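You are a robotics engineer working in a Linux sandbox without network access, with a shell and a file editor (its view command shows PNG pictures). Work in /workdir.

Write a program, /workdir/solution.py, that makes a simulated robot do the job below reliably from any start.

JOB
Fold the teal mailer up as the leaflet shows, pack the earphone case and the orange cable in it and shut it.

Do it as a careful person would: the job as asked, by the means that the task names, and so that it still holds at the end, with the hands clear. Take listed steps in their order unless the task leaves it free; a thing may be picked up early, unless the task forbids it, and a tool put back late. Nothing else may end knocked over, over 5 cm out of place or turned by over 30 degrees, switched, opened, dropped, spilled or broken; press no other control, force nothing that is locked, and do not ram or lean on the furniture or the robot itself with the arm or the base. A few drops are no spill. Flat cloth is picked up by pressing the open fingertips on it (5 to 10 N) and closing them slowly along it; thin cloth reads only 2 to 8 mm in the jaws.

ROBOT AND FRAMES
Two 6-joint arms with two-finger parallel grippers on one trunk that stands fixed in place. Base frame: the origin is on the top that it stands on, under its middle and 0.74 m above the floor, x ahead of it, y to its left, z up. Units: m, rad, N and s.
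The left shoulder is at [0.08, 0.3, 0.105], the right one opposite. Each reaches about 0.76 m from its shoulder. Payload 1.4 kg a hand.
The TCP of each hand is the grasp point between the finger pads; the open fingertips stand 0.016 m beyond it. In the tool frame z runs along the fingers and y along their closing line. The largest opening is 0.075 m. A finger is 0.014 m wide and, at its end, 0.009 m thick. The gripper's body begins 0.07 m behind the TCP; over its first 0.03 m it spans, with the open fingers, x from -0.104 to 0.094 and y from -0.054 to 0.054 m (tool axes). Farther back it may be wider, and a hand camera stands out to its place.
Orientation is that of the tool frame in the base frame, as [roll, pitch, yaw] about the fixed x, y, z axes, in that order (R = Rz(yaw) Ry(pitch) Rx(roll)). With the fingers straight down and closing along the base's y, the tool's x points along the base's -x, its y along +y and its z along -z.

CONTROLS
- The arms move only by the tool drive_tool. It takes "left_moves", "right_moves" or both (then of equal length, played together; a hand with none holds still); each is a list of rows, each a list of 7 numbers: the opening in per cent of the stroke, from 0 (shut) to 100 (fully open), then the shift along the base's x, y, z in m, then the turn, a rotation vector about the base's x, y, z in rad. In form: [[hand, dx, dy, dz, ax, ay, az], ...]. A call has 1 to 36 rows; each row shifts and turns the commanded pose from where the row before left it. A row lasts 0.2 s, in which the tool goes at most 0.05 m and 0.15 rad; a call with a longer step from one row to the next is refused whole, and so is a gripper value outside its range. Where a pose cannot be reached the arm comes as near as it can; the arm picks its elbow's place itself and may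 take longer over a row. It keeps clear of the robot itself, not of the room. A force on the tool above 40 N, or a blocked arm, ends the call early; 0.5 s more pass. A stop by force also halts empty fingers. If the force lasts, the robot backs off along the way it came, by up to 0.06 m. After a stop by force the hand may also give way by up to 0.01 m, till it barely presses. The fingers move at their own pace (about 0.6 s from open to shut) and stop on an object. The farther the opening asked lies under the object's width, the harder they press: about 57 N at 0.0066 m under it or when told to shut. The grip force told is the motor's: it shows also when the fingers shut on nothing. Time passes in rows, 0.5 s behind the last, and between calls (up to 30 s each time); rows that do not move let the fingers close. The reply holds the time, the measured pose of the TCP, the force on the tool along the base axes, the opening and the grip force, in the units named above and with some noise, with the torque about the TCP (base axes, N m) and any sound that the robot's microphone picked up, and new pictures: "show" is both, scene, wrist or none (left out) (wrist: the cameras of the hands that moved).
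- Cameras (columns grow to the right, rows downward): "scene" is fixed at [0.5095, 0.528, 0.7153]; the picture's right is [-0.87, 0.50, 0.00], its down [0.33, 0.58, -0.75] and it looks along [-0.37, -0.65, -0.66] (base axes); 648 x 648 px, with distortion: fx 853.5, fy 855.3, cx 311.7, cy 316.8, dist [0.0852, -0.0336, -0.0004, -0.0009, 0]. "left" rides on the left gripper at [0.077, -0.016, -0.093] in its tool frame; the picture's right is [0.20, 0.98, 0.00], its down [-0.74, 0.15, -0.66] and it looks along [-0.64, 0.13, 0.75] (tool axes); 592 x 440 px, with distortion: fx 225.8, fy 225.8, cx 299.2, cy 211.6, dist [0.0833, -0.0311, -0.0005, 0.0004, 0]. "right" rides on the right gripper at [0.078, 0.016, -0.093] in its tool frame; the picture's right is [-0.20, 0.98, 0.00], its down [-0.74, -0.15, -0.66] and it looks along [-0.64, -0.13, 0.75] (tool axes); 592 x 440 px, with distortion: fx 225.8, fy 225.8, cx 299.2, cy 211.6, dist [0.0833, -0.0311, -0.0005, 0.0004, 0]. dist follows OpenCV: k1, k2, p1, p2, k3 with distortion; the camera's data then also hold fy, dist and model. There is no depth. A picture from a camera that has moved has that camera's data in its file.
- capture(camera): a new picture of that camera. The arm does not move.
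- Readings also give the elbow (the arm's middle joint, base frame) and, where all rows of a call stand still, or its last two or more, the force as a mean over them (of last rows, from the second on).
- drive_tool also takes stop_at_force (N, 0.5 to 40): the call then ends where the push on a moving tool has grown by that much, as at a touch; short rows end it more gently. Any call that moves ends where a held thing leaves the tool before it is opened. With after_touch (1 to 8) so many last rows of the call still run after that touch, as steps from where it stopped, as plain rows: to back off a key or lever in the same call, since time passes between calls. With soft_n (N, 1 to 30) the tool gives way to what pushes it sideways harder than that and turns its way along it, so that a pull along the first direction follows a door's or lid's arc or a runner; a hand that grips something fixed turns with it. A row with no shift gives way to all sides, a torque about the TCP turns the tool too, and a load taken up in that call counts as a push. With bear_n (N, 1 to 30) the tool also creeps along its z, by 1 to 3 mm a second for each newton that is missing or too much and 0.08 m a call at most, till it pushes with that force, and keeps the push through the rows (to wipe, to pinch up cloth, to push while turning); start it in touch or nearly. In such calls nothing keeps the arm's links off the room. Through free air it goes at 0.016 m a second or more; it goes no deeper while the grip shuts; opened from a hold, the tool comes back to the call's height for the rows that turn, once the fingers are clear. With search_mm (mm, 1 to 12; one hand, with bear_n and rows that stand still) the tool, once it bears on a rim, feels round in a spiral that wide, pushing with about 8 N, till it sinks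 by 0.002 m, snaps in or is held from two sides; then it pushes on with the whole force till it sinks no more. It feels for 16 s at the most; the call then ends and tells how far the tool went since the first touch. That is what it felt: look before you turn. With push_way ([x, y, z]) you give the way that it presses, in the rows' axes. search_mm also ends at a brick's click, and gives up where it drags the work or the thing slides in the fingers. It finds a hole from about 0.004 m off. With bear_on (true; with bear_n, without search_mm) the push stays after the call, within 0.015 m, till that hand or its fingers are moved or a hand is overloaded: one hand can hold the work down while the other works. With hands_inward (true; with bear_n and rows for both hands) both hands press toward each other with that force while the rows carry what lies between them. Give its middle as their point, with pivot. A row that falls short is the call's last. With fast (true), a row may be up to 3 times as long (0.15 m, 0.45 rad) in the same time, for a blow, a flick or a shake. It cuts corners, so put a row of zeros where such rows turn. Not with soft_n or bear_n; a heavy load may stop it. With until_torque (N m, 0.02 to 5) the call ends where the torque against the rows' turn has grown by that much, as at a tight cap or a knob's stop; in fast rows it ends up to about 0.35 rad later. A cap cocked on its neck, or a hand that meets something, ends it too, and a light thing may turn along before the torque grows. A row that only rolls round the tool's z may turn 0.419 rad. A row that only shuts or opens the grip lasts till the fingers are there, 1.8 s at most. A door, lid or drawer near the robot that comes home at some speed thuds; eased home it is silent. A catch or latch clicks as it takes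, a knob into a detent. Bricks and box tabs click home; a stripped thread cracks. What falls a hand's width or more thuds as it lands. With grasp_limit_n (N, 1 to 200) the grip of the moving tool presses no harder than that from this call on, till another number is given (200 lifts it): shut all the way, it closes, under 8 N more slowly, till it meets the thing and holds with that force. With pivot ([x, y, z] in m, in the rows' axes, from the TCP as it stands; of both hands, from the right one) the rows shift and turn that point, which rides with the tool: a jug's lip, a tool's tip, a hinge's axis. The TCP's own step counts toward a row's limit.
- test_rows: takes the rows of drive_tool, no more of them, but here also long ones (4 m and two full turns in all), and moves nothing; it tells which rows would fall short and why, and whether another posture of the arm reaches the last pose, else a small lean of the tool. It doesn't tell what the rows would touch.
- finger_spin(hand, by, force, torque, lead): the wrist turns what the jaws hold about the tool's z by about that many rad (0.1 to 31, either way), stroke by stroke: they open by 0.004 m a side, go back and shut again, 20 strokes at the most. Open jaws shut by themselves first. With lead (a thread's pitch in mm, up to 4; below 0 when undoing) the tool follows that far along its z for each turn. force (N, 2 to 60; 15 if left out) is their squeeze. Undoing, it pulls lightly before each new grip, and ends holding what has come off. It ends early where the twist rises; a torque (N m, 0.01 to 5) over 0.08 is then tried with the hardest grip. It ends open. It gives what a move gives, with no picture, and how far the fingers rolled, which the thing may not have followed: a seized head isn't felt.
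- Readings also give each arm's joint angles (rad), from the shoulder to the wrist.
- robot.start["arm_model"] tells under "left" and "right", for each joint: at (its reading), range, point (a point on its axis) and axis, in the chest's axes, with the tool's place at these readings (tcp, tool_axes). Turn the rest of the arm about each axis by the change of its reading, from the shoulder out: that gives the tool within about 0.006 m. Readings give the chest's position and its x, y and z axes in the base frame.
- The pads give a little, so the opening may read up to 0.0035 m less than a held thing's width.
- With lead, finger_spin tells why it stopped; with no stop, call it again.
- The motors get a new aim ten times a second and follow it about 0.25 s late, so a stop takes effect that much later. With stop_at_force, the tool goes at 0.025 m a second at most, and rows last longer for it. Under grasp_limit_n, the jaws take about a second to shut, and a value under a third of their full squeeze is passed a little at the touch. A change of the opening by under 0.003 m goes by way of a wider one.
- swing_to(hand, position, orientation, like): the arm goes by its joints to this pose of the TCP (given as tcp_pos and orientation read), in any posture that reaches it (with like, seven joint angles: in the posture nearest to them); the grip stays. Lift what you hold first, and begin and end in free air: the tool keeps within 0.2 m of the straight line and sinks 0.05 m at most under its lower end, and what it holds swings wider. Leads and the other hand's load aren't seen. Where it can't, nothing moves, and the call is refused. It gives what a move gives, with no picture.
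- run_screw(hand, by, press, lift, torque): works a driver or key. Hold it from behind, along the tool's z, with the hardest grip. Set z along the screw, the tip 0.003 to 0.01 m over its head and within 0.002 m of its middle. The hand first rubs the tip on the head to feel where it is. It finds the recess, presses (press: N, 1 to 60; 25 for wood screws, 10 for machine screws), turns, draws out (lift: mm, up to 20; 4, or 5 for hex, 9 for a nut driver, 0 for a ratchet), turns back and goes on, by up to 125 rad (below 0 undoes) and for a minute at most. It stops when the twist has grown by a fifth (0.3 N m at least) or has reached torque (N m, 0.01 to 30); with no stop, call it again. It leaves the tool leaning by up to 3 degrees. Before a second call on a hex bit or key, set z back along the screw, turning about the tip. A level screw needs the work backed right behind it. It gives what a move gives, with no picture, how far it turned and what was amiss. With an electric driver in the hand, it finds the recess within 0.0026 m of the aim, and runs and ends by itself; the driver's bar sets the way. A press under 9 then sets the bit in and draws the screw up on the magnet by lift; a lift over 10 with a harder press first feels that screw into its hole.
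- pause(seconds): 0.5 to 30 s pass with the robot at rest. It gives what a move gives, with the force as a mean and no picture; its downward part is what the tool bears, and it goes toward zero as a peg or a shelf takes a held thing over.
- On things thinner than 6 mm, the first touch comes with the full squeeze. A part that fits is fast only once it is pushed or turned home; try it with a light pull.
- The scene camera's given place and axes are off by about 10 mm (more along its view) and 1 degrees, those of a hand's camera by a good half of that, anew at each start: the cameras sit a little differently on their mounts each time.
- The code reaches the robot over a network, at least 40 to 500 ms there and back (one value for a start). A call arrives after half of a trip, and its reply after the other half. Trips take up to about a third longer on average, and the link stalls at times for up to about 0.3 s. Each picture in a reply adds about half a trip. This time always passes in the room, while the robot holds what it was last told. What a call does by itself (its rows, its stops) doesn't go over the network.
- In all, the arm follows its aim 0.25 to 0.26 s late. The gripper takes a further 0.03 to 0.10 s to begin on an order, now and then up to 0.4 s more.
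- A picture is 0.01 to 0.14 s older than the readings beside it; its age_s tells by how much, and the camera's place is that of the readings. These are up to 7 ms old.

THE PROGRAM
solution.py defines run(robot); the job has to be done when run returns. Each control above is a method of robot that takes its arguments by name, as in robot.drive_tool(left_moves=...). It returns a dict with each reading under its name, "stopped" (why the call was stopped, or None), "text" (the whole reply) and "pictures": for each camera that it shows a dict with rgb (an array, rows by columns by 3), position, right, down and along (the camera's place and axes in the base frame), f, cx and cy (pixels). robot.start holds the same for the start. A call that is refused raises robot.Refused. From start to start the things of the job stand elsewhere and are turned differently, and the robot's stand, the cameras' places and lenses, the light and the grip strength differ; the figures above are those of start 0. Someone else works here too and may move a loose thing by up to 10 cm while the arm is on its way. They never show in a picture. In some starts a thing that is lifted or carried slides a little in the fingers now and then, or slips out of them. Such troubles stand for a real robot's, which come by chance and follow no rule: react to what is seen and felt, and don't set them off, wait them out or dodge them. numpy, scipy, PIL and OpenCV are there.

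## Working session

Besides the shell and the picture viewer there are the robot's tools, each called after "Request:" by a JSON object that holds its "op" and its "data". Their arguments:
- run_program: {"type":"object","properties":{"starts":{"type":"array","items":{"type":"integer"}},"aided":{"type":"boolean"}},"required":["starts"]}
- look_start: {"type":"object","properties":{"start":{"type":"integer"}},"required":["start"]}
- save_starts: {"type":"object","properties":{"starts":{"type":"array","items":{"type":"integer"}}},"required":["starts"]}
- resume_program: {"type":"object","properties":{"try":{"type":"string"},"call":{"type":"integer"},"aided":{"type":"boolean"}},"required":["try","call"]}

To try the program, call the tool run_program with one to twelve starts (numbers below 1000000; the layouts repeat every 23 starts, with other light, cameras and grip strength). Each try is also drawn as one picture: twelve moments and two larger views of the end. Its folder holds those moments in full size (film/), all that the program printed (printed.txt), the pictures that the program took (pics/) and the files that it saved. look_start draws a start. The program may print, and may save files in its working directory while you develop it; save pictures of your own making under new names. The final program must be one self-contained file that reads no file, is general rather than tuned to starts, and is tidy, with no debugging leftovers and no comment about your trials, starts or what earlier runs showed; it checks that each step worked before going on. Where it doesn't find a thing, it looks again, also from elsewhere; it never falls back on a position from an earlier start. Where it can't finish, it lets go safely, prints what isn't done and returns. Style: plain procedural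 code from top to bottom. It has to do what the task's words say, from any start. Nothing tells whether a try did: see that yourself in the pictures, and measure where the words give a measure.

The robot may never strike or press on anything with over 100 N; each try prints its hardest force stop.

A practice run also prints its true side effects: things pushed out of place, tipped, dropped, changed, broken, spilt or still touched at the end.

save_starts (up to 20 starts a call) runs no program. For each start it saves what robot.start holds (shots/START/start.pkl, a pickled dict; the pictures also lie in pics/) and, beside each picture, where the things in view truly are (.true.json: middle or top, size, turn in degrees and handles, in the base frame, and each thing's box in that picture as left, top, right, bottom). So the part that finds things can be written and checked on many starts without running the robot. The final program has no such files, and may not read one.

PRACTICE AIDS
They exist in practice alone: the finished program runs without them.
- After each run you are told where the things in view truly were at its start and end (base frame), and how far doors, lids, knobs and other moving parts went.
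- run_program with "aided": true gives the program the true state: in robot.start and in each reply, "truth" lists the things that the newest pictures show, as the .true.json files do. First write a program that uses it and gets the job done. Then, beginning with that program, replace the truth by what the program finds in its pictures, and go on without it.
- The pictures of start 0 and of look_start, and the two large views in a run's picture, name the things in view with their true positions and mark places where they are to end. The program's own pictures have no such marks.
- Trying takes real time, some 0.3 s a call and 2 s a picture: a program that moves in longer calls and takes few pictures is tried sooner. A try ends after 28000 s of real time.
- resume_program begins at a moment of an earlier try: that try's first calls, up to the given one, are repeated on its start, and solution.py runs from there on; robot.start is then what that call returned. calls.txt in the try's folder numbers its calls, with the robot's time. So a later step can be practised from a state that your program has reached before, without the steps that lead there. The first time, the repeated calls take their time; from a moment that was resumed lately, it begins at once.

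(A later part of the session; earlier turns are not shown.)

```bash
cd /workdir; ls; wc -l src/*.py; cat src/c_find.py
```

```text
__pycache__
dev
pics
runs
shots
solution.py
src
start0
  348 src/a_core.py
  274 src/b_vision.py
   98 src/c_find.py
  621 src/d_steps.py
  233 src/e_close.py
   56 src/y_run.py
 1630 total


def judge(views, starts, doubt):
    """Fit the mailer to the views; returns how well they agree with it then, up to 1."""
    covered = match(views, starts, doubt)
    return min(covered, fit(views, doubt, (12, 8, 5, 4, 4)))


def survey(views):
    """Seek the mailer all round its last place, with every crease in doubt that is not latched."""
    doubt = np.array([1. if s in S['latched'] and name != 'wing' else 15 for name, s in KEYS])
    doubt[0] = 0
    last = np.r_[S['place'], S['angles']]
    search(views, S['place'], (110, 110, 30), (10, 10, 6))
    require(judge(views, [last, np.r_[S['place'], S['angles']]], doubt) > 0.45, 'the mailer is not seen lying as it should')


def interpret(views, side, expected):
    before = np.r_[S['place'], S['angles']]
    doubt = np.array([15. if name == 'wing' else 3 for name, _ in KEYS])
    doubt[0] = 0
    for name, degrees in expected.items():
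        for s in [side] if side else [1, -1]:
            S['angles'][index(name, s)], doubt[index(name, s)] = degrees, 50 if name == 'tuck' else 15
    after = np.r_[S['place'], S['angles']]
    if judge(views, [after, (before + after) / 2, before] if expected else [after], doubt) < 0.62:
        S.update(place=after[:3], angles=after[3:])
        survey(views)


def look(side=0, **expected):
    """Look at the mailer from where the hands are. The creases named have been worked on and
    should stand at about these angles."""
    S['views'] = take(1, -1, 0)
    interpret(S['views'], side, expected)


def angle(name, s=1):
    return S['angles'][index(name, s)]


# ---------------------------------------------------------------- the table and the loose things

TABLE = np.moveaxis(np.mgrid[-60:480:2., -700:600:2.], 0, -1)
SIZES = {'earphone case': (62, 46, 20), 'orange cable': (102, 29, 19)}


def from_above(view, image, z, outside=0):
    """The image as a map of the level plane at height z."""
    pixels, depths = project(view, camera(view)[0], np.dstack([TABLE, np.full(TABLE.shape[:2], z)]))
    return np.where(depths > 20, pick(image.astype(np.float32), pixels, outside), outside)


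def table_edge(views, axis):
    """The x (axis 0) or y (axis 1) at which the table's pale top meets the wooden strip along its
    front or its left side; inf if that is not in sight."""
    def mapped(view, image):
        return np.moveaxis(from_above(view, image & (view['hidden'] == 0), 0), axis, 0) > 0.5

    cells, places = np.moveaxis(TABLE, axis, 0)[6:-6, :, [axis, 1 - axis]], []
    for view in views:
        red, green, _ = view['rgb']
        strip, top = mapped(view, red > 1.55 * green), mapped(view, (np.abs(np.log(red / green)) < 0.25) & (green > 70))
        meets = top[:-12] & top[3:-9] & ~strip[5:-7] & strip[6:-6] & strip[9:-3] & (np.abs(cells[..., 1]) < 340)
        places += [place - [1, 30] for place in cells[meets] if place[0] > 220]
    if len(places) < 30:
        return np.inf
    out, along = np.transpose(places)
    lines = [(np.median(out - slope * along), slope) for slope in np.arange(-0.08, 0.081, 0.005)]
    return min(lines, key=lambda line: np.minimum(np.abs(out - line[0] - line[1] * along), 8).mean() + 5 * abs(line[1]))[0]


def spot(thing, views):
    """(x, y, yaw, share in sight) of the thing in the view that shows most of it, or None."""
    length, width, height = SIZES[thing]
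    best = None
    for view in views:
        red, green, blue = view['rgb']
        warm, yellow = np.log(red / green), np.log(green / blue)
        top = TABLE[..., 0] < S['edge']
        if thing == 'earphone case':
            coloured = (yellow < -0.22) & (warm > 0.02) & (warm - yellow > 0.42)
        else:
            coloured = (warm > 0.33) & (yellow > 0.45) & (yellow > 0.7 * warm)
            top &= TABLE[..., 1] < S['left edge'] - 15  # the wooden strip has nearly the cable's colour
        layers = [cv2.morphologyEx(np.uint8(from_above(view, coloured, z) > 0.5), cv2.MORPH_CLOSE, np.ones((6, 6)))
                  for z in (0.3 * height, 0.75 * height)]
        count, labels = cv2.connectedComponents(cv2.morphologyEx(layers[0] & layers[1] & top, cv2.MORPH_OPEN, np.ones((3, 3))))
        for label in range(1, count):
            cells = TABLE[labels == label]
            (x, y), (a, b), yaw = cv2.minAreaRect(cells.astype(np.float32))
            a, b, yaw = (a, b, yaw) if a > b else (b, a, yaw + 90)
            share = 4 * len(cells) / (length * width)
            slant = np.hypot(*(view['camera'][:2, 3] - (x, y))) / view['camera'][2, 3]
            worth = min(share, 0.7) - 0.1 * (view['side'] == 0) - slant / 25
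            if share > 0.1 and a < 1.4 * length and b < width + 22 and slant < 2.5 and (not best or worth > best[0]):
                best = worth, np.array([x, y, yaw, share])
```

```bash
cd /workdir; cat src/a_core.py
```

```text
"""Fold the teal mailer, pack the earphone case and the orange cable in it, and shut it.

Units are mm, degrees and N; only joint angles are in rad. A side s is 1 for the left and
-1 for the right. The mailer's frame has its origin under the middle of the bottom panel,
u toward the front wall, v to the left and z up. Poses are written for the left hand and
mirrored for the right one.
"""
from contextlib import suppress

import cv2
import numpy as np
from scipy.spatial.transform import Rotation

NAME = {1: 'left', -1: 'right', 0: 'scene'}
JOINTS = [0, 1, 3, 4, 5, 6]                      # the six joints among the seven readings
STIFFNESS = np.array([80, 80, 80, 10, 10, 10.])  # of the joints, N m per rad
TIP = 18                                         # from the TCP to the shut fingertips
OPEN = 75
DOWN = np.diag([-1., 1., -1.])
X, Y, Z = np.eye(3)
S = {}                                           # all that is known of the robot and the work


class Trouble(Exception):
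    """A step did not work out."""


def require(condition, otherwise):
    if not condition:
        raise Trouble(otherwise)


# ---------------------------------------------------------------- geometry

def turn(axis, degrees):
    return Rotation.from_rotvec(np.radians(degrees) * np.asarray(axis, float)).as_matrix()


def frame(rotation, origin):
    out = np.eye(4)
    out[:3, :3], out[:3, 3] = rotation, origin
    return out


def carried(frames, points):
    """The points as moved by one 4x4 frame, or each by its own."""
    return np.einsum('...ij,...j->...i', frames[..., :3, :3], points) + frames[..., :3, 3]


def turn_between(a, b):
    return Rotation.from_matrix(b[:3, :3] @ a[:3, :3].T).as_rotvec()


def linkage(points, axes, parents, angles, root=np.eye(4)):
    """The frames of hinged parts at these angles (rad), and the twist of each hinge."""
    frames = np.tile(np.eye(4), (len(axes), 1, 1))
    frames[:, :3, :3] = Rotation.from_rotvec(axes * angles[:, None]).as_matrix()
    frames[:, :3, 3] = points - carried(frames, points)
    for i, parent in enumerate(parents):
        frames[i] = (frames[parent] if parent >= 0 else root) @ frames[i]
    axes = np.einsum('kij,kj->ki', frames[:, :3, :3], axes)
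    return frames, np.c_[np.cross(carried(frames, points), axes), axes]


# ---------------------------------------------------------------- the mailer's blank

def cut_blank():
    """(name, side) -> (parent, hinge point, hinge axis, outline) of each panel, lying flat."""
    def oblong(u0, u1, v0, v1):
        return [(u0, v0), (u1, v0), (u1, v1), (u0, v1)]

    def both_sides(half):
        return half + [(u, -v) for u, v in half[::-1] if v]

    panels = {
        ('bottom', 0): (None, (0, 0), Z, oblong(-56.5, 56.5, -93.3, 93.3)),
        ('front', 0): (('bottom', 0), (56.5, 0), -Y,
                       both_sides([(56.5, 90), (118.7, 90), (118.7, 11), (111, 8), (108, 0)])),
        ('back', 0): (('bottom', 0), (-56.5, 0), Y, oblong(-119.2, -56.5, -90, 90)),
        ('lid', 0): (('back', 0), (-119.2, 0), Y, oblong(-229.1, -119.2, -82, 82)),
        ('tuck', 0): (('lid', 0), (-229.1, 0), Y,
                      both_sides([(-229.1, 77), (-268, 76), (-280, 71), (-285, 58)]))}
    ear = [(58.5, 90), (116, 90), (114.5, 118), (101, 142), (62.5, 142), (58.5, 138)]
    wing = [(-121, 82), (-124, 95), (-131, 108), (-146, 123), (-168, 135), (-203, 135), (-222, 82)]
    for s in (1, -1):
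        for name, parent, hinge, outline in (
                ('front ear', ('front', 0), 90, ear),
                ('back ear', ('back', 0), 90, [(-u, v) for u, v in ear]),
                ('outer', ('bottom', 0), 93.3, oblong(-57, 57, 93.3, 156.3)),
                ('top', ('outer', s), 156.3, oblong(-53.5, 53.5, 156.3, 163.2)),
                ('inner', ('top', s), 163.2, [(-53, 163.2), (53, 163.2), (50, 224), (-50, 224)]),
                ('wing', ('lid', 0), 82, wing)):
            panels[name, s] = (parent, (0, s * hinge), s * X, [(u, s * v) for u, v in outline])
    return panels


CARD = 3.0
PANELS = cut_blank()
KEYS = list(PANELS)
PARENTS = [KEYS.index(p[0]) if p[0] else -1 for p in PANELS.values()]
HINGE_POINTS = np.array([(*p[1], CARD / 2) for p in PANELS.values()])
HINGE_AXES = np.array([p[2] for p in PANELS.values()])


def index(name, s=1):
    return KEYS.index((name, 0) if (name, 0) in PANELS else (name.replace('_', ' '), s))


def mailer_frame(place):
    return frame(turn(Z, place[2]), (place[0], place[1], 0))


def folded(angles, place=(0, 0, 0)):
    return linkage(HINGE_POINTS, HINGE_AXES, PARENTS, np.radians(angles), mailer_frame(place))


def on(panel, u, v, off=0, **angles):
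    """Where the blank's point (u, v), off outside the panel, lies once the creases stand at
    these angles; and the way that folds the panel further."""
    all_angles = np.zeros(len(KEYS))
    for name, angle in angles.items():
        all_angles[index(name)] = angle
    part = folded(all_angles)[0][index(panel)]
    return carried(part, np.array([u, v, -off], float)), part[:3, 2]


# ---------------------------------------------------------------- the arms

def begin(robot):
    S.clear()
    hand = [2.5] * 6 + [3, 3, 5, 0.6, 0.6, 0.6]  # how far its joints and its camera's mount may be off
    S.update(robot=robot, reply=robot.start, arm={}, sent={}, goal={}, posture={}, adrift=set(), clicks=0, latched=set(),
             place=np.array([250., 0, 0]), angles=np.zeros(len(KEYS)), errors={s: np.zeros(12) for s in NAME},
             certainty=np.diag(np.array(hand + hand + [1] * 6 + [10, 10, 20, 1, 1, 1]) ** -2.))
    chest = np.array(robot.start['chest position'])
    for s in (1, -1):
        model = robot.start['arm_model'][NAME[s]]
        axes = np.array(model['axis'])[JOINTS]
        tool = Rotation.from_matrix(np.array(model['tool_axes']).T).as_matrix()
        S['arm'][s] = dict(at=np.array(model['at'])[JOINTS], limits=np.array(model['range'])[JOINTS],
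                           points=1000 * (np.array(model['point'])[JOINTS] + chest),
                           axes=axes / np.linalg.norm(axes, axis=1)[:, None],
                           tips=frame(tool, 1000 * (model['tcp'] + chest) + TIP * tool[:, 2]))
        S['sent'][s] = read_tcp(s)
        take_stock(s)


def call(control, **arguments):
    try:
        S['reply'] = getattr(S['robot'], control)(**arguments)
    except S['robot'].Refused as refusal:
        lose_track((1, -1))
        raise Trouble(f'the robot refused: {refusal}') from None
    S['clicks'] += (S['reply'].get('heard') or '').count('click')


def forward(s, q):
    """The frame of the fingertips at joint angles q, the joints' twists and the links' frames."""
    arm = S['arm'][s]
    links, twists = linkage(arm['points'], arm['axes'], range(-1, 5), q - arm['at'])
    return links[-1] @ arm['tips'], twists, links


def inverse(s, pose, q):
    """Joint angles near q that reach the pose; at a joint's limit the place goes before the turn."""
    low, high = (S['arm'][s]['limits'] + [0.02, -0.02]).T + joint_errors(s)
    for _ in range(40):
        tips, twists, _ = forward(s, q)
        miss = np.r_[pose[:3, 3] - tips[:3, 3], 40 * turn_between(tips, pose)]
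        slopes = np.c_[twists[:, :3] + np.cross(twists[:, 3:], tips[:3, 3]), 40 * twists[:, 3:]]
        for _ in range(2):
            step = np.linalg.solve(slopes @ slopes.T + np.eye(6), slopes @ miss)
            slopes[((q <= low) & (step < 0)) | ((q >= high) & (step > 0))] = 0
        q = np.clip(q + step * min(1, 0.3 / (np.abs(step).max() + 1e-9)), low, high)
        if np.abs(step).max() < 5e-4:
            break
    return q


def joint_errors(s):
    """By how much the joints truly stand beyond their readings, as the cameras have shown."""
    return np.radians(S['errors'][s][:6])


def read_joints(s):
    return np.array(S['reply'][NAME[s] + '_joint angles'])[JOINTS]


def read_tcp(s):
    return frame(Rotation.from_euler('xyz', S['reply'][NAME[s] + '_orientation']).as_matrix(),
                 1000 * np.array(S['reply'][NAME[s] + '_tcp_pos']))


def read_width(s):
    return 1000 * S['reply'][NAME[s] + '_gripper_width']


def fingertips(s):
    return forward(s, read_joints(s) + joint_errors(s))[0]


def take_stock(s):
    """Make the hand's goal the pose in which it stands."""
    S['posture'][s] = read_joints(s) + joint_errors(s)
    S['goal'][s] = (fingertips(s), min(OPEN, read_width(s)), np.zeros(3))


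def lose_track(hands):
    """After a stop, the hands are told to be about where they stand."""
    S['sent'].update({s: read_tcp(s) for s in hands})
    S['adrift'].update(hands)


def command(s, q, force):
    """The TCP pose to ask for so that the soft joints stand at q while the fingertips push."""
    tips, twists, _ = forward(s, q)
    torque = twists @ np.r_[force, np.cross(tips[:3, 3], force)] / 1000
    asked = np.clip(q + torque / STIFFNESS - joint_errors(s), *(S['arm'][s]['limits'] + [0.015, -0.015]).T)
    return forward(s, asked)[0] @ frame(np.eye(3), -TIP * Z)


def blend(a, b, share):
    rotation = Rotation.from_rotvec(share * turn_between(a, b)).as_matrix() @ a[:3, :3]
    return frame(rotation, a[:3, 3] + share * (b[:3, 3] - a[:3, 3]))


def plan(steps, speed):
    """One entry a row: side -> (TCP pose to ask for, opening)."""
    path = []
    for step in steps:
        hands = [s for s in (1, -1) if s in step]
        rows = step.get('rows', 1)
        for s in hands:
            (a, _, push_a), (b, _, push_b) = S['goal'][s], step[s]
            way = np.linalg.norm(b[:3, 3] - a[:3, 3] + 2.5 * (push_b - push_a))
            rows = max(rows, way / step.get('speed', speed), np.linalg.norm(turn_between(a, b)) / 0.13)
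        rows = int(np.ceil(rows))
        for share in np.arange(1, rows + 1) / rows:
            path.append({})
            for s in hands:
                (a, _, push_a), (b, width, push_b) = S['goal'][s], step[s]
                S['posture'][s] = inverse(s, blend(a, b, share), S['posture'][s])
                path[-1][s] = command(s, S['posture'][s], push_a + share * (push_b - push_a)), width
        S['goal'].update({s: step[s] for s in hands})
    return path


def send(path, hands, options):
    """Drive as much of the path as fits into one call; returns the entry that each row serves."""
    rows, serves = {s: [] for s in hands}, []
    for i, entry in enumerate(path):
        shift = {s: np.r_[(entry[s][0][:3, 3] - S['sent'][s][:3, 3]) / 1000,
                          turn_between(S['sent'][s], entry[s][0])] for s in hands}
        longest = 0.048 if i else 0.02
        n = 1 + int(max(max(np.linalg.norm(d[:3]) / longest, np.linalg.norm(d[3:]) / 0.148)
                        for d in shift.values()))
        if len(serves) + n > 36:
            break
        serves += [i] * n
        for s in hands:
            rows[s] += [[float(entry[s][1]) / OPEN * 100, *map(float, shift[s] / n)]] * n
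            S['sent'][s] = entry[s][0]
    require(serves, 'a hand is far from where it should be')
    call('drive_tool', **{NAME[s] + '_moves': rows[s] for s in hands}, **options)
    return serves


def move(*steps, speed=40, **options):
    """Lead the hands through the steps, at most speed mm a row.

    A step maps sides to goals, and may give its own 'speed' or a least number of 'rows'."""
    entry = {s: (S['sent'][s], S['goal'][s][1]) for s in (1, -1)}
    hands = [s for s in (1, -1) if any(s in step for step in steps)]
    path = [entry := entry | row for row in plan(steps, speed)]
    setbacks = 0
    while path:
        serves = send(path, hands, options)
        stopped = S['reply']['stopped']
        short = [line for line in S['reply']['text'].split('\n') if 'out of reach' in line]
        if not stopped and not short:
            path = path[serves[-1] + 1:]
            continue
        hands = [1, -1] if stopped else hands
        lose_track(hands)
        why = stopped or short[0]
        setbacks += 3 if stopped and 'held thing' not in stopped else 1
        if setbacks > 5:
            for s in hands:
                take_stock(s)
            raise Trouble(why)
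        row = int(''.join(c for c in why.split('row ')[1].split()[0] if c.isdigit()))
        path = path[serves[min(row, len(serves)) - 1] + (not stopped):]


def insist(*steps, until=lambda: False):
    """Take the steps one by one, asking each time for what the soft joints have given way."""
    lags = {s: np.zeros(6) for s in (1, -1)}
    for step in steps:
        move({s: (frame(Rotation.from_rotvec(lags[s][3:]).as_matrix() @ pose[:3, :3], pose[:3, 3] + lags[s][:3]), *rest)
              for s, (pose, *rest) in step.items()}, speed=10)
        for s, (pose, _, _) in step.items():
            miss = np.r_[pose[:3, 3] - fingertips(s)[:3, 3], turn_between(fingertips(s), pose)]
            lags[s] = np.clip(lags[s] + 0.7 * miss, *np.outer([-1, 1], [35, 35, 35, 0.2, 0.2, 0.2]))
        if until():
            break


def settle():
    """Find out where the hands that were stopped are told to be: in free air, midway between
    where they come to rest from one side and from the other."""
    while S['adrift']:
        s, rests = S['adrift'].pop(), []
        pose, width, _ = S['goal'][s]
        for way in (15, -15):
            move(*[goal(s, pose[:3, 3] + shift, pose[:3, :3], width) for shift in (way, 0)], speed=15)
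            rests.append(read_tcp(s))
        S['sent'][s] = blend(*rests, 0.5)


def wait(seconds):
    call('pause', seconds=seconds)


def lean(toward, tilt, yaw):
    """Fingers down at this yaw, then tilted so that the wrist goes toward that compass angle."""
    return turn(turn(Z, toward) @ Y, tilt) @ turn(Z, yaw) @ DOWN


def goal(s, point, rotation, width=0):
    """A step that puts the fingertips at a point of the base frame."""
    return {s: (frame(rotation, point), width, np.zeros(3))}


def at(s, point, rotation, width=0, pad=0, push=(0, 0, 0)):
    """A step in the mailer's frame: the spot pad aside from the middle between the fingertips
    goes to the point and pushes there."""
    mirror, mailer = np.diag([1, s, 1, 1]), mailer_frame(S['place'])
    pose = frame(rotation, np.asarray(point) - pad * rotation[:, 1])
    force = (mailer @ mirror)[:3, :3] @ push
    return {s: (mailer @ mirror @ pose @ mirror, float(np.clip(width, 0, OPEN)), force)}


def slow(step, speed):
    return step | {'speed': speed}


def lasting(step, rows):
    return step | {'rows': rows}
```

```bash
cd /workdir; sed -n 1,330p src/d_steps.py
```

```text
# ---------------------------------------------------------------- poses and moves that the steps share

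def both(pose, *args):
    return pose(1, *args) | pose(-1, *args)


def watch(s):
    return at(s, (22, 172, 125), lean(90, 15, -90), OPEN)


def aside(s):
    return goal(s, (260, 290 * s, 140), lean(90 * s, 5, -70 * s), OPEN)


def ready(s, width=0):
    return at(s, (0, 200, 100), lean(90, 45, -50), width)


def along_wall(s, point, tilt, pitch, gap, width=None, push=(0, 0, 0)):
    """Jaws across a side wall; the inner pad's tip goes to the point while they are gap apart."""
    return at(s, point, turn(X, -tilt) @ turn(Y, pitch) @ DOWN, gap if width is None else width, -gap / 2, push)


def sideways(s, point, width, pad=0, roll=0, tilt=61, toward=90, push=(0, 0, 0)):
    """The hand comes from the side with its jaws along u."""
    return at(s, point, turn(Y, roll) @ lean(toward, tilt, toward - 180), width, pad, push)


def spring(stiffness, degrees, arm):
    """The force that holds a crease of this stiffness (N m per rad) at an angle, at this arm."""
    return 1000 * stiffness * np.radians(0.46 * degrees + 5) * np.clip(degrees / 20, 0, 1) / arm


def press_down(pose, force, above=25):
    """Hold the card to the table; pose(z, force) gives the hand."""
    move(pose(above), slow(pose(2), 8), slow(pose(2, force), 8))


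def push_home(s, step):
    """Push ever harder, until the fingertips have come to the step's goal."""
    pose, width, push = step[s]
    for share in (0.4, 0.7, 1, 1.3, 1.6):
        move(step | {s: (pose, width, share * push)}, speed=12)
        if (pose[:3, 3] - fingertips(s)[:3, 3]) @ push < 2 * np.linalg.norm(push):
            break


def shutting(pose):
    """Steps that shut the jaws gently; pose(width) gives the hand."""
    return [lasting(pose(34), 2)] + [pose(width) for width in (27, 21, 16, 11, 7, 4, 0, 0)]


def carry(target, hands, parts=5):
    """Slide the mailer to a new place; hands() gives the poses that hold it."""
    start, steps = S['place'], []
    for share in np.arange(1, parts + 1) / parts:
        S['place'] = start + share * (np.array(target) - start)
        steps.append(hands())
    move(*steps, speed=10)


def working_place(y=0, yaw=0, x=305):
    return np.array([min(x, S['edge'] - 18), y, yaw])


def in_mailer(point):
    return carried(np.linalg.inv(mailer_frame(S['place'])), point)


def front_grip(s, width=0, z=22, v=None, u=57.5, force=0, against=0):
    return at(s, (u, S['hold'] if v is None else v, z), lean(82, 37, -90), width, push=(-against, 0, -force))


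def check_unmoved():
    last = S['place']
    look()
    require(np.abs(S['place'] - last).max() < 15, 'the mailer has been moved')


def grip_front(s):
    """Take the front wall in the jaws, and bring the mailer back if it lies far out of the way."""
    S['hold'] = 45
    move(front_grip(s, OPEN, 115, 160), front_grip(s, OPEN, 95, 90), front_grip(s, OPEN, 85))
    check_unmoved()
    move(slow(front_grip(s, OPEN), 20), *shutting(lambda width: front_grip(s, width)))
    look(front=86)
    u, v, z = in_mailer(fingertips(s)[:3, 3])
    require(read_width(s) > 1.2 and abs(u - 60) < 12 and z < 40, 'the front wall is not in the jaws')
    S['hold'] = s * v
    if (np.abs(S['place'] - working_place()) > (80, 65, 25)).any():
        move(aside(-s))
        carry(working_place(), lambda: front_grip(s))
        move(watch(-s))
        look()


def release_front(s):
    move(slow(front_grip(s), 12), *[front_grip(s, width) for width in (8, 15, 22, 30)],
         front_grip(s, 30, 90), front_grip(s, 30, 100, 130, 40))


def withdraw():
    """Let go, draw the hands back along their fingers and bring them aside."""
    def back(s, far, up):
        pose = poses[s]
        return goal(s, pose[:3, 3] - far * pose[:3, 2] + up * Z, pose[:3, :3], min(OPEN, widths[s] + 25))

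    def outward(s):
        u, v, z = in_mailer(fingertips(s)[:3, 3])
        return at(s, (np.clip(u, -60, 40), max(s * v, 210), max(z, 110)), lean(90, 40, -60), min(OPEN, widths[s] + 25))

    for s in (1, -1):
        take_stock(s)
    poses, widths = {s: fingertips(s) for s in (1, -1)}, {s: read_width(s) for s in (1, -1)}
    busy = [s for s in (1, -1) if np.abs(in_mailer(poses[s][:3, 3])[1]) < 240 or poses[s][2, 3] < 60]
    for s in sorted(busy, key=lambda s: 1.2 < widths[s] < 8):  # a hand that holds the card lets go last
        with suppress(Trouble):
            move(lasting(back(s, 0, 0), 4), back(s, 40, 3), back(s, 65, 25), speed=15, grasp_limit_n=200)
    for s in busy:
        with suppress(Trouble):
            move(outward(s), speed=25)
    move(both(aside), speed=25)


# ---------------------------------------------------------------- getting ready

def calibrate(postures, views):
    """Learn the errors of the joints and cameras from views of the flat blank."""
    for posture in postures:
        move(posture)
        views = views + take(1, -1)
    known = {key: S[key] for key in ('errors', 'certainty')}
    S['angles'] = np.zeros(len(KEYS))
    search(views[:3], S['place'], (15, 15, 6), (15, 15, 6))
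    if fit(views, np.zeros(len(KEYS)), (45, 35, 25, 18, 12, 8, 5, 4, 4), learn=True) < 0.8:
        S.update(known)
        raise Trouble('the views of the flat mailer do not agree')
    S['edge_views'] += views
    front, left = (table_edge(S['edge_views'], axis) for axis in (0, 1))
    require(front < 500, "the table's front edge is not in sight")
    S.update({'edge': front, 'left edge': left})
    S['views'] = views
    for s in (1, -1):
        take_stock(s)


def find_blank():
    S.update(place=np.array([250., 0, 0]), edge_views=[])
    move(both(lambda s: at(s, (0, 290, 150), lean(90, 5, -80), OPEN)))
    views = take(1, -1, 0)
    search(views, (220, -40, 0), (120, 220, 56), (20, 20, 8))
    found = S['place']
    S['place'] = np.array([max(found[0], 250), np.clip(found[1], -130, 100), 0])
    postures = [both(lambda s: at(s, (0, 160, 110), lean(90, 10, -70), OPEN)),
                both(lambda s: at(s, (10, 150, 90), lean(90, 35, -40), OPEN)),
                both(lambda s: at(s, (-10, 110, 100), DOWN, OPEN))]
    S['place'] = found
    calibrate(postures, views)


def peer(s, width=OPEN):
    """A pose from which the hand's camera sees into the box."""
    return at(s, (4, 25, 90), lean(90, 0, -90), width)


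def find(thing):
    """Where the thing lies; the hands look round for it if need be."""
    def far(x, y):
        return [both(lambda s: goal(s, (x, s * y, 140), lean(90 * s, 5, -70 * s), OPEN))]

    tour = [far(260, 290), far(260, 420), far(300, 500), far(270, 220)]
    if len(S['latched']) == 2:
        tour.append([watch(1), peer(1)])
    while (seen := spot(thing, S['views'])) is None or seen[3] < 0.4:
        require(tour, f'the {thing} is not in sight')
        move(*tour.pop(0))
        S['views'] = take(1, -1, 0)
    return seen


def reachable(s, steps):
    """Whether the hand can take these poses without meeting its limits or the robot."""
    rows, q, last = [], S['posture'][s], S['sent'][s]
    for step in steps:
        pose = step[s][0]
        q = inverse(s, pose, q)
        tips, asked = forward(s, q)[0], command(s, q, np.zeros(3))
        if np.linalg.norm(tips[:3, 3] - pose[:3, 3]) > 2 or np.linalg.norm(turn_between(tips, pose)) > 0.05:
            return False
        rows.append([100., *map(float, (asked[:3, 3] - last[:3, 3]) / 1000), *map(float, turn_between(last, asked))])
        last = asked
    return 'every row is in reach' in S['robot'].test_rows(**{NAME[s] + '_moves': rows})['text']


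def over(s, place, rotation, z, width=OPEN):
    """The hand at height z over a thing, on a way in that leans half as much as the fingers."""
    way = Z - rotation[:, 2]
    return goal(s, np.r_[place[:2], 10] + (z - 10) * way / way[2], rotation, width)


def choose_grip(s, seen, grips):
    """The first of the grips, at the least tilt, that the hand can take with room to spare. A grip
    is (the hand's turn against the thing's length, the yaw that the hand should be near)."""
    to_base = S['arm'][s]['points'][0, :2] - seen[:2]
    nearer = seen[:2] + 14 * to_base / np.linalg.norm(to_base)
    for against, near in grips:
        yaw = (seen[2] + against - near + 90) % 180 - 90 + near
        for rotation in (lean(yaw, tilt, yaw) for tilt in (0, 12, 25, 38)):
            if reachable(s, [over(s, seen, rotation, z) for z in (70, 35, 4)] + [over(s, nearer, rotation, 2)]):
                return against, rotation
    raise Trouble('no grip is in reach')


def pick_up(thing, s, grips):
    """Take the thing with hand s; returns where it lay, the grip's turn and the hand's rotation."""
    seen = find(thing)
    for _ in range(4):
        against, rotation = choose_grip(s, seen, grips)
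        move(over(s, seen, rotation, 70))
        last, S['views'] = seen, take(s)
        seen = find(thing)
        if np.hypot(*(seen - last)[:2]) < 6 and abs((seen[2] - last[2] + 90) % 180 - 90) < 8:
            break
    else:
        raise Trouble(f'the {thing} does not lie still')
    move(over(s, seen, rotation, 30), slow(over(s, seen, rotation, 4), 10))
    move(lasting(over(s, seen, rotation, 4, 0), 5), grasp_limit_n=30)
    move(over(s, seen, rotation, 70, 0), speed=20)
    check_hold(thing, s)
    return seen, against, rotation


def holds(thing, s):
    return read_width(s) > 0.35 * SIZES[thing][1]


def check_hold(thing, s):
    require(holds(thing, s), f'the {thing} is not in the hand')


def put_down(s, place, rotation):
    move(over(s, place, rotation, 70, 0), over(s, place, rotation, 20, 0), slow(over(s, place, rotation, 3, 0), 8), speed=30)
    move(lasting(over(s, place, rotation, 3), 4), slow(over(s, place, rotation, 70), 20), grasp_limit_n=200)


def park_case():
    """Set the case down where the mailer does not pass and the left hand can take it later."""
    def parked(x, y, yaw, _):
        return y < 0 or (x > 190 and y > 275 and abs(yaw % 180 - 90) < 30)

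    if parked(*find('earphone case')):
        return
    _, against, rotation = pick_up('earphone case', 1, [(0, -60), (90, 0)])
    heading = np.degrees(np.arctan2(-rotation[1, 0], -rotation[0, 0]))
    put_down(1, (232, 295), turn(Z, against - 80 - heading) @ rotation)
    S['views'] = take(1)
    require(parked(*find('earphone case')), "the earphone case lies in the mailer's way")


def drag(target):
    """Take the blank by the rims of its front ears and slide it."""
    def beside(v, z):
        return both(lambda s: at(s, (82, v, z), tilts[s]))

    def skimming(s, v):
        """The finger barely touches the table, and dips once it is past the edge."""
        past = carried(mailer_frame(S['place']), np.array([82., s * v, 0]))[0] - S['edge']
        return at(s, (82, v, max(floors[s] - np.interp(past, (28, 45), (2.5, 7)), -12)), tilts[s])

    def clear_of_shoulder(s):
        u, v = [82, 168] - in_mailer(S['arm'][s]['points'][0])[:2] * [1, s]
        return lean(np.degrees(np.arctan2(v, u)), np.interp(np.hypot(u, v), (130, 190, 420, 500), (25, 0, 0, -18)), 0)

    for _ in range(4):
        last, tilts = S['place'], {s: clear_of_shoulder(s) for s in (1, -1)}
        move(beside(168, 70))
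        look()
        if np.abs(S['place'] - last).max() < 10:
            break
    move(beside(168, 25), slow(beside(168, -12), 8))
    floors = {s: fingertips(s)[2, 3] for s in (1, -1)}
    move(beside(168, 4), both(skimming, 160), both(skimming, 132), speed=8)
    if abs(np.linalg.norm((fingertips(1) - fingertips(-1))[:3, 3]) - 298) < 14:
        carry(target + 0.04 * (target - S['place']) * X, lambda: both(skimming, 132))
    move(both(skimming, 170), beside(170, 70), speed=20)
    look()


def bring_to_edge(least_x=0):
    """Lay the blank so that its front wall sticks out over the table's edge."""
    x = max(S['edge'] - 17, least_x)
    target = np.array([x, 32, np.interp(x, (290, 325), (10, 0))])  # near the robot, a turn gives the right hand room
    for _ in range(4):
        if (np.abs(S['place'] - target) < (6, 14, 3.5)).all():
            return
        drag(target)
    raise Trouble("the mailer does not come to the table's edge")


def calibrate_at_edge():
    bring_to_edge()
    calibrate([both(lambda s: at(s, (-40, 110, 110), DOWN, OPEN)),
               both(lambda s: along_wall(s, (0, 110, 70), 30, 22, 50)),
               both(lambda s: at(s, (-30, 200, 70), lean(90, 50, -30), OPEN)),
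               both(lambda s: at(s, (0, 150, 60), lean(90, 37, -90), OPEN)),
               both(ready, OPEN)], S['views'][-3:])
    move(both(watch))


# ---------------------------------------------------------------- the front and back walls

def across_lid(point, tilt, roll, push=(0, 0, 0), toward=90):
    """The right hand, wide open, with the pad of its lower finger at the point."""
    return at(-1, point, lean(toward, tilt, toward - 90 + roll), OPEN, 37, push)


def under_lid(degrees, arm, v, tilt, roll, off, stiffness=0.5):
    point, way = on('back', -56.5 - arm, v, off, back=degrees)
    return across_lid(point, tilt, roll, way * spring(stiffness, degrees, arm))


def beside_lid(degrees):
    """The way by which the right hand comes to the half raised lid."""
    return [across_lid((-20, 210, 100), 40, 30, toward=92),
            *[under_lid(degrees, 108, v, 66, 0.85 * degrees + 3, 12, 0) for v in (170, 92)]]


def lift_lid():
```

```bash
cd /workdir; sed -n 330,621p src/d_steps.py
```

```text
def lift_lid():
    """Tip the blank on the table's edge, slip a finger under the lid's wing and lift the lid half way."""
    def lever(z):
        return at(1, (104, 60, z), lean(150, 15, -30))

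    def anchor(z, force=0):
        u = min(8, max(ledge - 22, ledge / 2 - 28))
        return at(1, (u, 60 + (8 - u) / 3, z), lean(88 - (8 - u) / 6, 54, 0), push=(0, 0, -force))

    bring_to_edge(347 if S['edge'] < 344 else 0)  # the tuck flap has to be clear of the mast's foot
    ledge = S['edge'] + 20 - S['place'][0]
    move(lever(70) | ready(-1, OPEN), lever(25) | across_lid((-90, 165, 70), 30, 0),
         across_lid((-160, 155, 35), 62, 10), across_lid((-168, 155, 12), 66, 10))
    move(lever(-0.29 * (104 - ledge)), speed=6)
    move(across_lid((-170, 105, 12), 66, 10), speed=15)
    move(slow(lever(25), 8), anchor(45))
    press_down(anchor, 23)
    move(under_lid(20, 112, 98, 66, 20, 4), under_lid(40, 110, 95, 66, 38, 1), under_lid(62, 108, 92, 66, 55, -2),
         under_lid(85, 105, 90, 66, 68, -5), under_lid(105, 102, 88, 66, 75, -8), under_lid(85, 105, 90, 66, 68, -5, 0.3),
         under_lid(62, 108, 90, 66, 55, -2, 0), *beside_lid(52)[:0:-1], speed=15)
    move(beside_lid(52)[0], slow(anchor(4), 15), anchor(30), both(ready), both(watch))
    look(back=52)
    require(angle('back') > 35, 'the lid has not come up')


def raise_back():
    """Swing the lid far over, so that the back wall stays up."""
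    def anchor(z, force=0):
        return at(1, (14, 112, z), lean(88, 54, 0), push=(0, 0, -force))

    bring_to_edge()
    way_in = beside_lid(angle('back'))
    move(ready(1) | ready(-1, OPEN), anchor(25) | way_in[0], way_in[1], slow(way_in[2], 20))
    press_down(anchor, 25)
    move(under_lid(62, 108, 84, 66, 55, -2, 0.2), under_lid(85, 105, 80, 66, 68, -5), under_lid(105, 102, 74, 66, 75, -8),
         under_lid(122, 100, 70, 64, 78, -9), under_lid(138, 98, 70, 60, 80, -10), under_lid(152, 98, 70, 56, 80, -10), speed=15)
    move(under_lid(122, 100, 72, 64, 78, -5, 0.2), under_lid(100, 102, 76, 66, 75, -2, 0), under_lid(85, 105, 80, 66, 68, 3, 0),
         *beside_lid(76)[:0:-1], speed=12)
    move(way_in[0], slow(anchor(4), 15), anchor(30), both(ready), both(watch))
    look(back=72)
    require(angle('back') > 60, 'the back wall has not come up')


def raise_front():
    def anchor(z, force=0):
        return at(1, (-15, -15, z), lean(92, 30, -90), push=(0, 0, -force))

    def fold(degrees, toward, tilt, arm, off, stiffness=0.45):
        point, way = on('front', 56.5 + arm, 35, off, front=degrees)
        return at(-1, point, lean(toward, tilt, np.interp(degrees, (0, 60), (18, 0))), push=way * spring(stiffness, degrees, arm))

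    move(at(-1, (100, 150, 70), lean(100, 35, 0)) | at(1, (30, 100, 40), lean(92, 42, -45)),
         at(1, (10, 40, 30), lean(92, 33, -82)), at(-1, (138, 50, 20), lean(88, 62, 18)) | anchor(25))
    press_down(anchor, 19)
    move(at(-1, (136, 35, -28), lean(88, 62, 18)), at(-1, (110, 35, -28), lean(74, 64, 18)), speed=20)
    move(fold(0, 74, 64, 54, 20), fold(30, 75, 64, 52, 12), fold(60, 75, 62, 50, 8), fold(90, 72, 58, 50, 8),
         fold(115, 72, 54, 48, 8), fold(135, 75, 50, 48, 7), fold(155, 77, 48, 50, 6, 0.5), speed=12)
    push_home(-1, fold(164, 77, 48, 50, 4, 0.8))
    wait(10)
    move(fold(135, 80, 47, 48, 9, 0), fold(110, 80, 47, 48, 11, 0), fold(85, 80, 47, 48, 13, 0),
         fold(80, 80, 47, 95, 13, 0), speed=15)
    move(slow(anchor(4), 15), anchor(40), at(1, (0, 60, 85), lean(90, 34, -85)),
         at(1, (0, 150, 95), lean(90, 45, -50)) | at(-1, (20, 200, 100), lean(95, 45, -30)), both(watch))
    look(front=90, front_ear=-20)
    require(angle('front') > 78, 'the front wall has not come up')


def set_back():
    """Bend the back wall far over by itself, so that it stays upright."""
    def anchor(z, force=0, v=122):
        return at(1, (-2, v, z), lean(90, 54, 0), push=(0, 0, -force))

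    def fold(degrees, toward, tilt, off, stiffness=0.45):
        point, way = on('back', -104.5, 60, off, back=degrees)
        return at(-1, point, lean(toward, tilt, -90), push=way * spring(stiffness, degrees, 48))

    move(both(ready), anchor(70, v=150) | at(-1, (-85, 200, 70), lean(125, 58, -70)),
         anchor(25) | at(-1, (-98, 165, 42), lean(148, 62, -90)))
    press_down(anchor, 24)
    move(at(-1, (-98, 60, 42), lean(150, 62, -90)), speed=25)
    move(fold(72, 150, 62, 8, 0), fold(90, 145, 56, 8, 0.1), fold(108, 140, 48, 8, 0.2), fold(125, 135, 38, 7, 0.3),
         fold(140, 130, 30, 6), fold(155, 125, 25, 5, 0.55), fold(172, 122, 22, 5, 0.6), speed=12)
    wait(10)
    move(fold(135, 130, 32, 7, 0), fold(110, 140, 48, 9, 0), fold(85, 145, 56, 11, 0),
         at(-1, (-88, 60, 46), lean(145, 58, -90)), speed=15)
    move(at(-1, (-88, 170, 48), lean(140, 58, -90)), at(-1, (-40, 210, 100), lean(100, 45, -50)), speed=25)
    move(slow(anchor(4), 15), anchor(30), both(ready), both(watch))
    look(back=95, back_ear=-35, lid=0, front=72)
    require(angle('back') > 84, 'the back wall does not stand upright')


# ---------------------------------------------------------------- the ears

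def fold_back_ear(s):
    def fold(degrees, off=8, stiffness=0.08, back=86):
        point, way = on('back ear', -78, 128, off, back=back, back_ear=degrees)
        return at(s, point, lean(90, 55, -10), push=way * spring(stiffness, degrees, 38))

    move(at(s, (-30, 190, 70), lean(90, 50, -30)), at(s, (-80, 168, 40), lean(90, 55, -10)),
         at(s, (-104, 158, 26), lean(90, 55, -10)), at(s, (-106, 124, 23), lean(90, 55, -10)))
    move(fold(-35, 14), fold(-10, 12), fold(25, 11), fold(60), fold(90), fold(115), fold(138), speed=12)
    push_home(s, fold(164, 2, 0.1, 80))
    wait(8)
    move(fold(140, 8, 0), fold(115, 8, 0), fold(90, 14, 0), at(s, (-20, 160, 50), lean(90, 55, -10)), speed=20)


def fold_front_ear(s):
    def finger(point, push=(0, 0, 0)):
        return at(s, point, lean(90, 39, -90), push=push)

    def fold(degrees, off=9, stiffness=0.07):
        point, way = on('front ear', 78.5, 130, off, front=89, front_ear=degrees)
        return finger(point, way * spring(stiffness, degrees, 40))

    move(at(s, (10, 165, 90), lean(90, 48, -50)), finger((50, 150, 90)), finger((100, 130, 85)), finger((100, 127, 22)))
    move(fold(-10, 12), fold(25), fold(60), fold(90), fold(115), fold(135), speed=12)
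    push_home(s, fold(150, 7))
    wait(7)
    move(fold(135, 9, 0), fold(115, 9, 0), fold(90, 14, 0), finger((15, 130, 40)), speed=20)
    move(finger((15, 160, 100)))


def fold_ears(s):
    """Fold in the ears of one side that still stand out, while the other hand holds the front wall."""
    grip_front(-s)
    carry(working_place(yaw=-14 * s), lambda: front_grip(-s) | ready(s))
    look()
    if angle('back_ear', s) < 80:
        fold_back_ear(s)
        move(ready(s))
        look(side=s, back=80, back_ear=95)
    if angle('front_ear', s) < 80:
        fold_front_ear(s)
    release_front(-s)
    move(both(watch))
    look(side=s, back=77, back_ear=95, front_ear=95)
    require(min(angle('back_ear', s), angle('front_ear', s)) >= 80, 'an ear still stands out')


# ---------------------------------------------------------------- the side walls

def flatten_wing(s):
    """Push the lid's wing back out of the side flap's way, while the other hand holds the front wall."""
    def fold(degrees, off, force=0):
        point, way = on('wing', -176, 118, -CARD - off, back=angle('back'), lid=angle('lid'), wing=degrees)
        return sideways(s, point, 0, push=-force * way)

    bent = angle('wing', s)
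    move(sideways(s, (-5, 165, 130), 0), slow(fold(bent, 24), 25), slow(fold(0, 8, 1), 8), slow(fold(-14, 6, 2), 8))
    wait(1)
    move(slow(fold(0, 24), 15), sideways(s, (-5, 185, 125), 0), ready(s))


def make_way(s):
    """The back wall must stand nearly upright, so that its ear fits under the side wall's top,
    and yet the lid's wing must stay behind the rising flap."""
    carry(working_place(18 * s, x=320), lambda: front_grip(-s) | at(s, (0, 220, 100), lean(95, 48, -35)))
    look()
    if s < 0 or angle('wing', s) > 12:  # the lid was lifted by its right wing
        flatten_wing(s)
        look(side=s, wing=2, back=84)
    for _ in range(3):
        if 82 < angle('back') < 90 - 0.5 * angle('lid'):
            return
        grip_lid(s)
        release_lid(s)
        move(ready(s))
        look(back=87)
    raise Trouble("the back wall does not stand so that the side wall can be rolled")


def raise_side(s):
    """Tip the mailer to get a finger under the side flap, stand its outer wall up and bend the rest inward."""
    def finger(v, z):
        return at(s, (12, v, z), lean(90, 58, 0))

    def tipped(degrees):
        rotation = turn(X, -degrees)
        return at(-s, rotation @ [57.5, S['hold'] - 94.5, 22] + 94.5 * Y, rotation @ lean(82, 37, -90))

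    def lift(outer, bend, arm, off, tilt, pitch, force, width=0):
        point, way = on('inner', 0, 163.2 + arm, off, outer=outer, top=0.6 * bend, inner=0.4 * bend)
        return along_wall(s, point, tilt, pitch, width, push=way * force)

    move(finger(245, 50), lasting(slow(finger(245, 15) | tipped(10), 12), 8), slow(finger(200, 15), 12))
    move(lasting(front_grip(-s), 5), front_grip(-s, force=14), speed=8)
    for step in (lift(25, 6, 34, 16, 58, 5, 0), lift(45, 8, 32, 10, 58, 10, 1), lift(65, 10, 34, 7, 60, 14, 1)):
        move(step, speed=12)
        require(np.linalg.norm((fingertips(s) - step[s][0])[:3, 3]) < 13, 'the fingers have caught on the side flap')
    carry(latching_place(s), lambda: lift(65, 10, 34, 7, 60, 14, 1) | front_grip(-s), 8)
    look(side=s, outer=62, top=5, inner=5)
    require(angle('outer', s) > 40, 'the side flap has not come up')
    move(front_grip(-s, force=14) | lift(68, 10, 35, 6, 60, 20, 1),
         *[lift(68 + width / 12, 10, 35 + width / 25, 6, 60, 22, 1, width) for width in np.linspace(5, OPEN, 11)],
         lift(90, 14, 42, 3, 60, 24, 1.5, OPEN), speed=12)
    move(curl(s, 35, 25, 56, 25, (0, -2, -1), gap=72), curl(s, 55, 42, 48, 26, (0, -2, -2), slack=2),
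         curl(s, 72, 55, 40, 28, (0, -1, -3)), speed=12)


def gather_side(s):
    """Stand a side wall up again that has sprung half open."""
    def jaws(v, z):
        return along_wall(s, (-4, v, z), 33, 28, OPEN)

    carry(latching_place(s), lambda: front_grip(-s) | jaws(110, 120), 8)
    look()
    move(jaws(92, 86) | front_grip(-s, force=14), jaws(60, 88), jaws(33, 84), speed=12)


def latching_place(s):
    return working_place(25 * s, 12 * s, 297)


def curl(s, bend, top, tilt, pitch, push, arm=42, u=-4, gap=None, slack=0):
    """The inner pad bends the inner wall, in all by bend, while the outer pad backs the outer wall."""
    point = on('inner', u, 163.2 + arm, outer=90, top=top, inner=bend - top)[0]
    across, slant = 94.8 + slack - point[1], np.radians(tilt)
    if gap is None:
        gap = across / np.cos(slant) if tilt > 0 else across * np.cos(slant) - (65 - point[2]) * np.sin(slant)
    return lasting(along_wall(s, point, tilt, pitch, min(gap, OPEN), push=push), 2)


def latch_side(s):
    """Roll the inner wall down over the ears and squeeze it against the outer one."""
    def clamp(u, width, force, tilt=-5):
        return along_wall(s, (u, 82 - 0.5 * (tilt + 5), 31), tilt, 20, 14, width, -force * turn(Y, 18) @ Z)

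    clicks = S['clicks']
    move(curl(s, 87, 63, 33, 28, (0, -1, -3), u=-6), speed=12)
    release_front(-s)
    move(watch(-s))
    look(side=s, outer=90, top=68, inner=22)
    require(angle('top', s) + angle('inner', s) > 50, 'the side wall has not bent over')
    move(curl(s, 98, 72, 24, 27, (0, 0, -3), 42, -8), curl(s, 112, 88, 14, 25, (0, 0, -3), 40, -11),
         curl(s, 125, 95, 7, 23, (0, 0, -4), 38, -13), curl(s, 140, 100, 2, 21, (0, 0, -4), 37, -14))
    for u in (-15, -19, -23):
        move(curl(s, 152, 100, -2, 20, (0, 0, -4), 36, u), curl(s, 160, 100, -5, 20, (0, 0, -4), 35, u))
        move(*[clamp(u, width, 4) for width in (19, 14, 8, 0, 0, 0)])
        if read_width(s) < 11.5:
            move(lasting(clamp(u, 0, 10, -13), 4))
            move(lasting(clamp(u, 0, 14, -22), 4))
            if S['clicks'] == clicks:
                move(lasting(clamp(u, 0, 20, -12), 5), grasp_limit_n=15)
            move(lasting(clamp(u, 0, 2), 4))
            break
    pose = fingertips(s)
    away = mailer_frame(S['place'])[:3, :3]
    move(lasting(goal(s, pose[:3, 3], pose[:3, :3], 38), 3),
         goal(s, pose[:3, 3] + away @ [14, 5 * s, 45], turn(away[:, 0], -10 * s) @ pose[:3, :3], 38), speed=15,
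         grasp_limit_n=200)
    move(watch(s))
    look(side=s, outer=90, top=78, inner=101)


def press_side(s, clicked):
    """Press on the side wall's top till its tabs have clicked into their slots."""
    def on_top(u, z, force=0):
        return along_wall(s, (u, 87, z), 0, 17, 0, push=(0, 0, -force))

    for n, (u, force) in enumerate(((0, 16), (0, 23), (20, 23), (-12, 23))):
        if n and clicked():
            break
        move(lasting(on_top(u, 80), 4), slow(on_top(u, 68), 10), slow(on_top(u, 66, force), 8))
        low = fingertips(s)[2, 3] < 54
        move(slow(on_top(u, 70), 15), on_top(u, 80))
        require(not low, 'the side wall does not stand')
    move(along_wall(s, (15, 95, 85), 10, 12, 0), watch(s))


def roll_side(s):
    clicks = S.setdefault(('clicks before', s), S['clicks'])
    grip_front(-s)
    make_way(s)
    if angle('top', s) + angle('inner', s) < 50:
        raise_side(s)
    else:
        gather_side(s)
    latch_side(s)
    press_side(s, lambda: S['clicks'] >= clicks + 2)
    require(S['clicks'] > clicks, "the side wall's tabs have not clicked")
    for name, degrees in (('outer', 90), ('top', 84), ('inner', 95), ('back ear', 90), ('front ear', 90)):
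        S['angles'][index(name, s)] = degrees
    S['latched'].add(s)
    look()


def centre():
    grip_front(1)
    carry(working_place(), lambda: front_grip(1) | watch(-1))
    release_front(1)
    move(both(watch))
    look()
```

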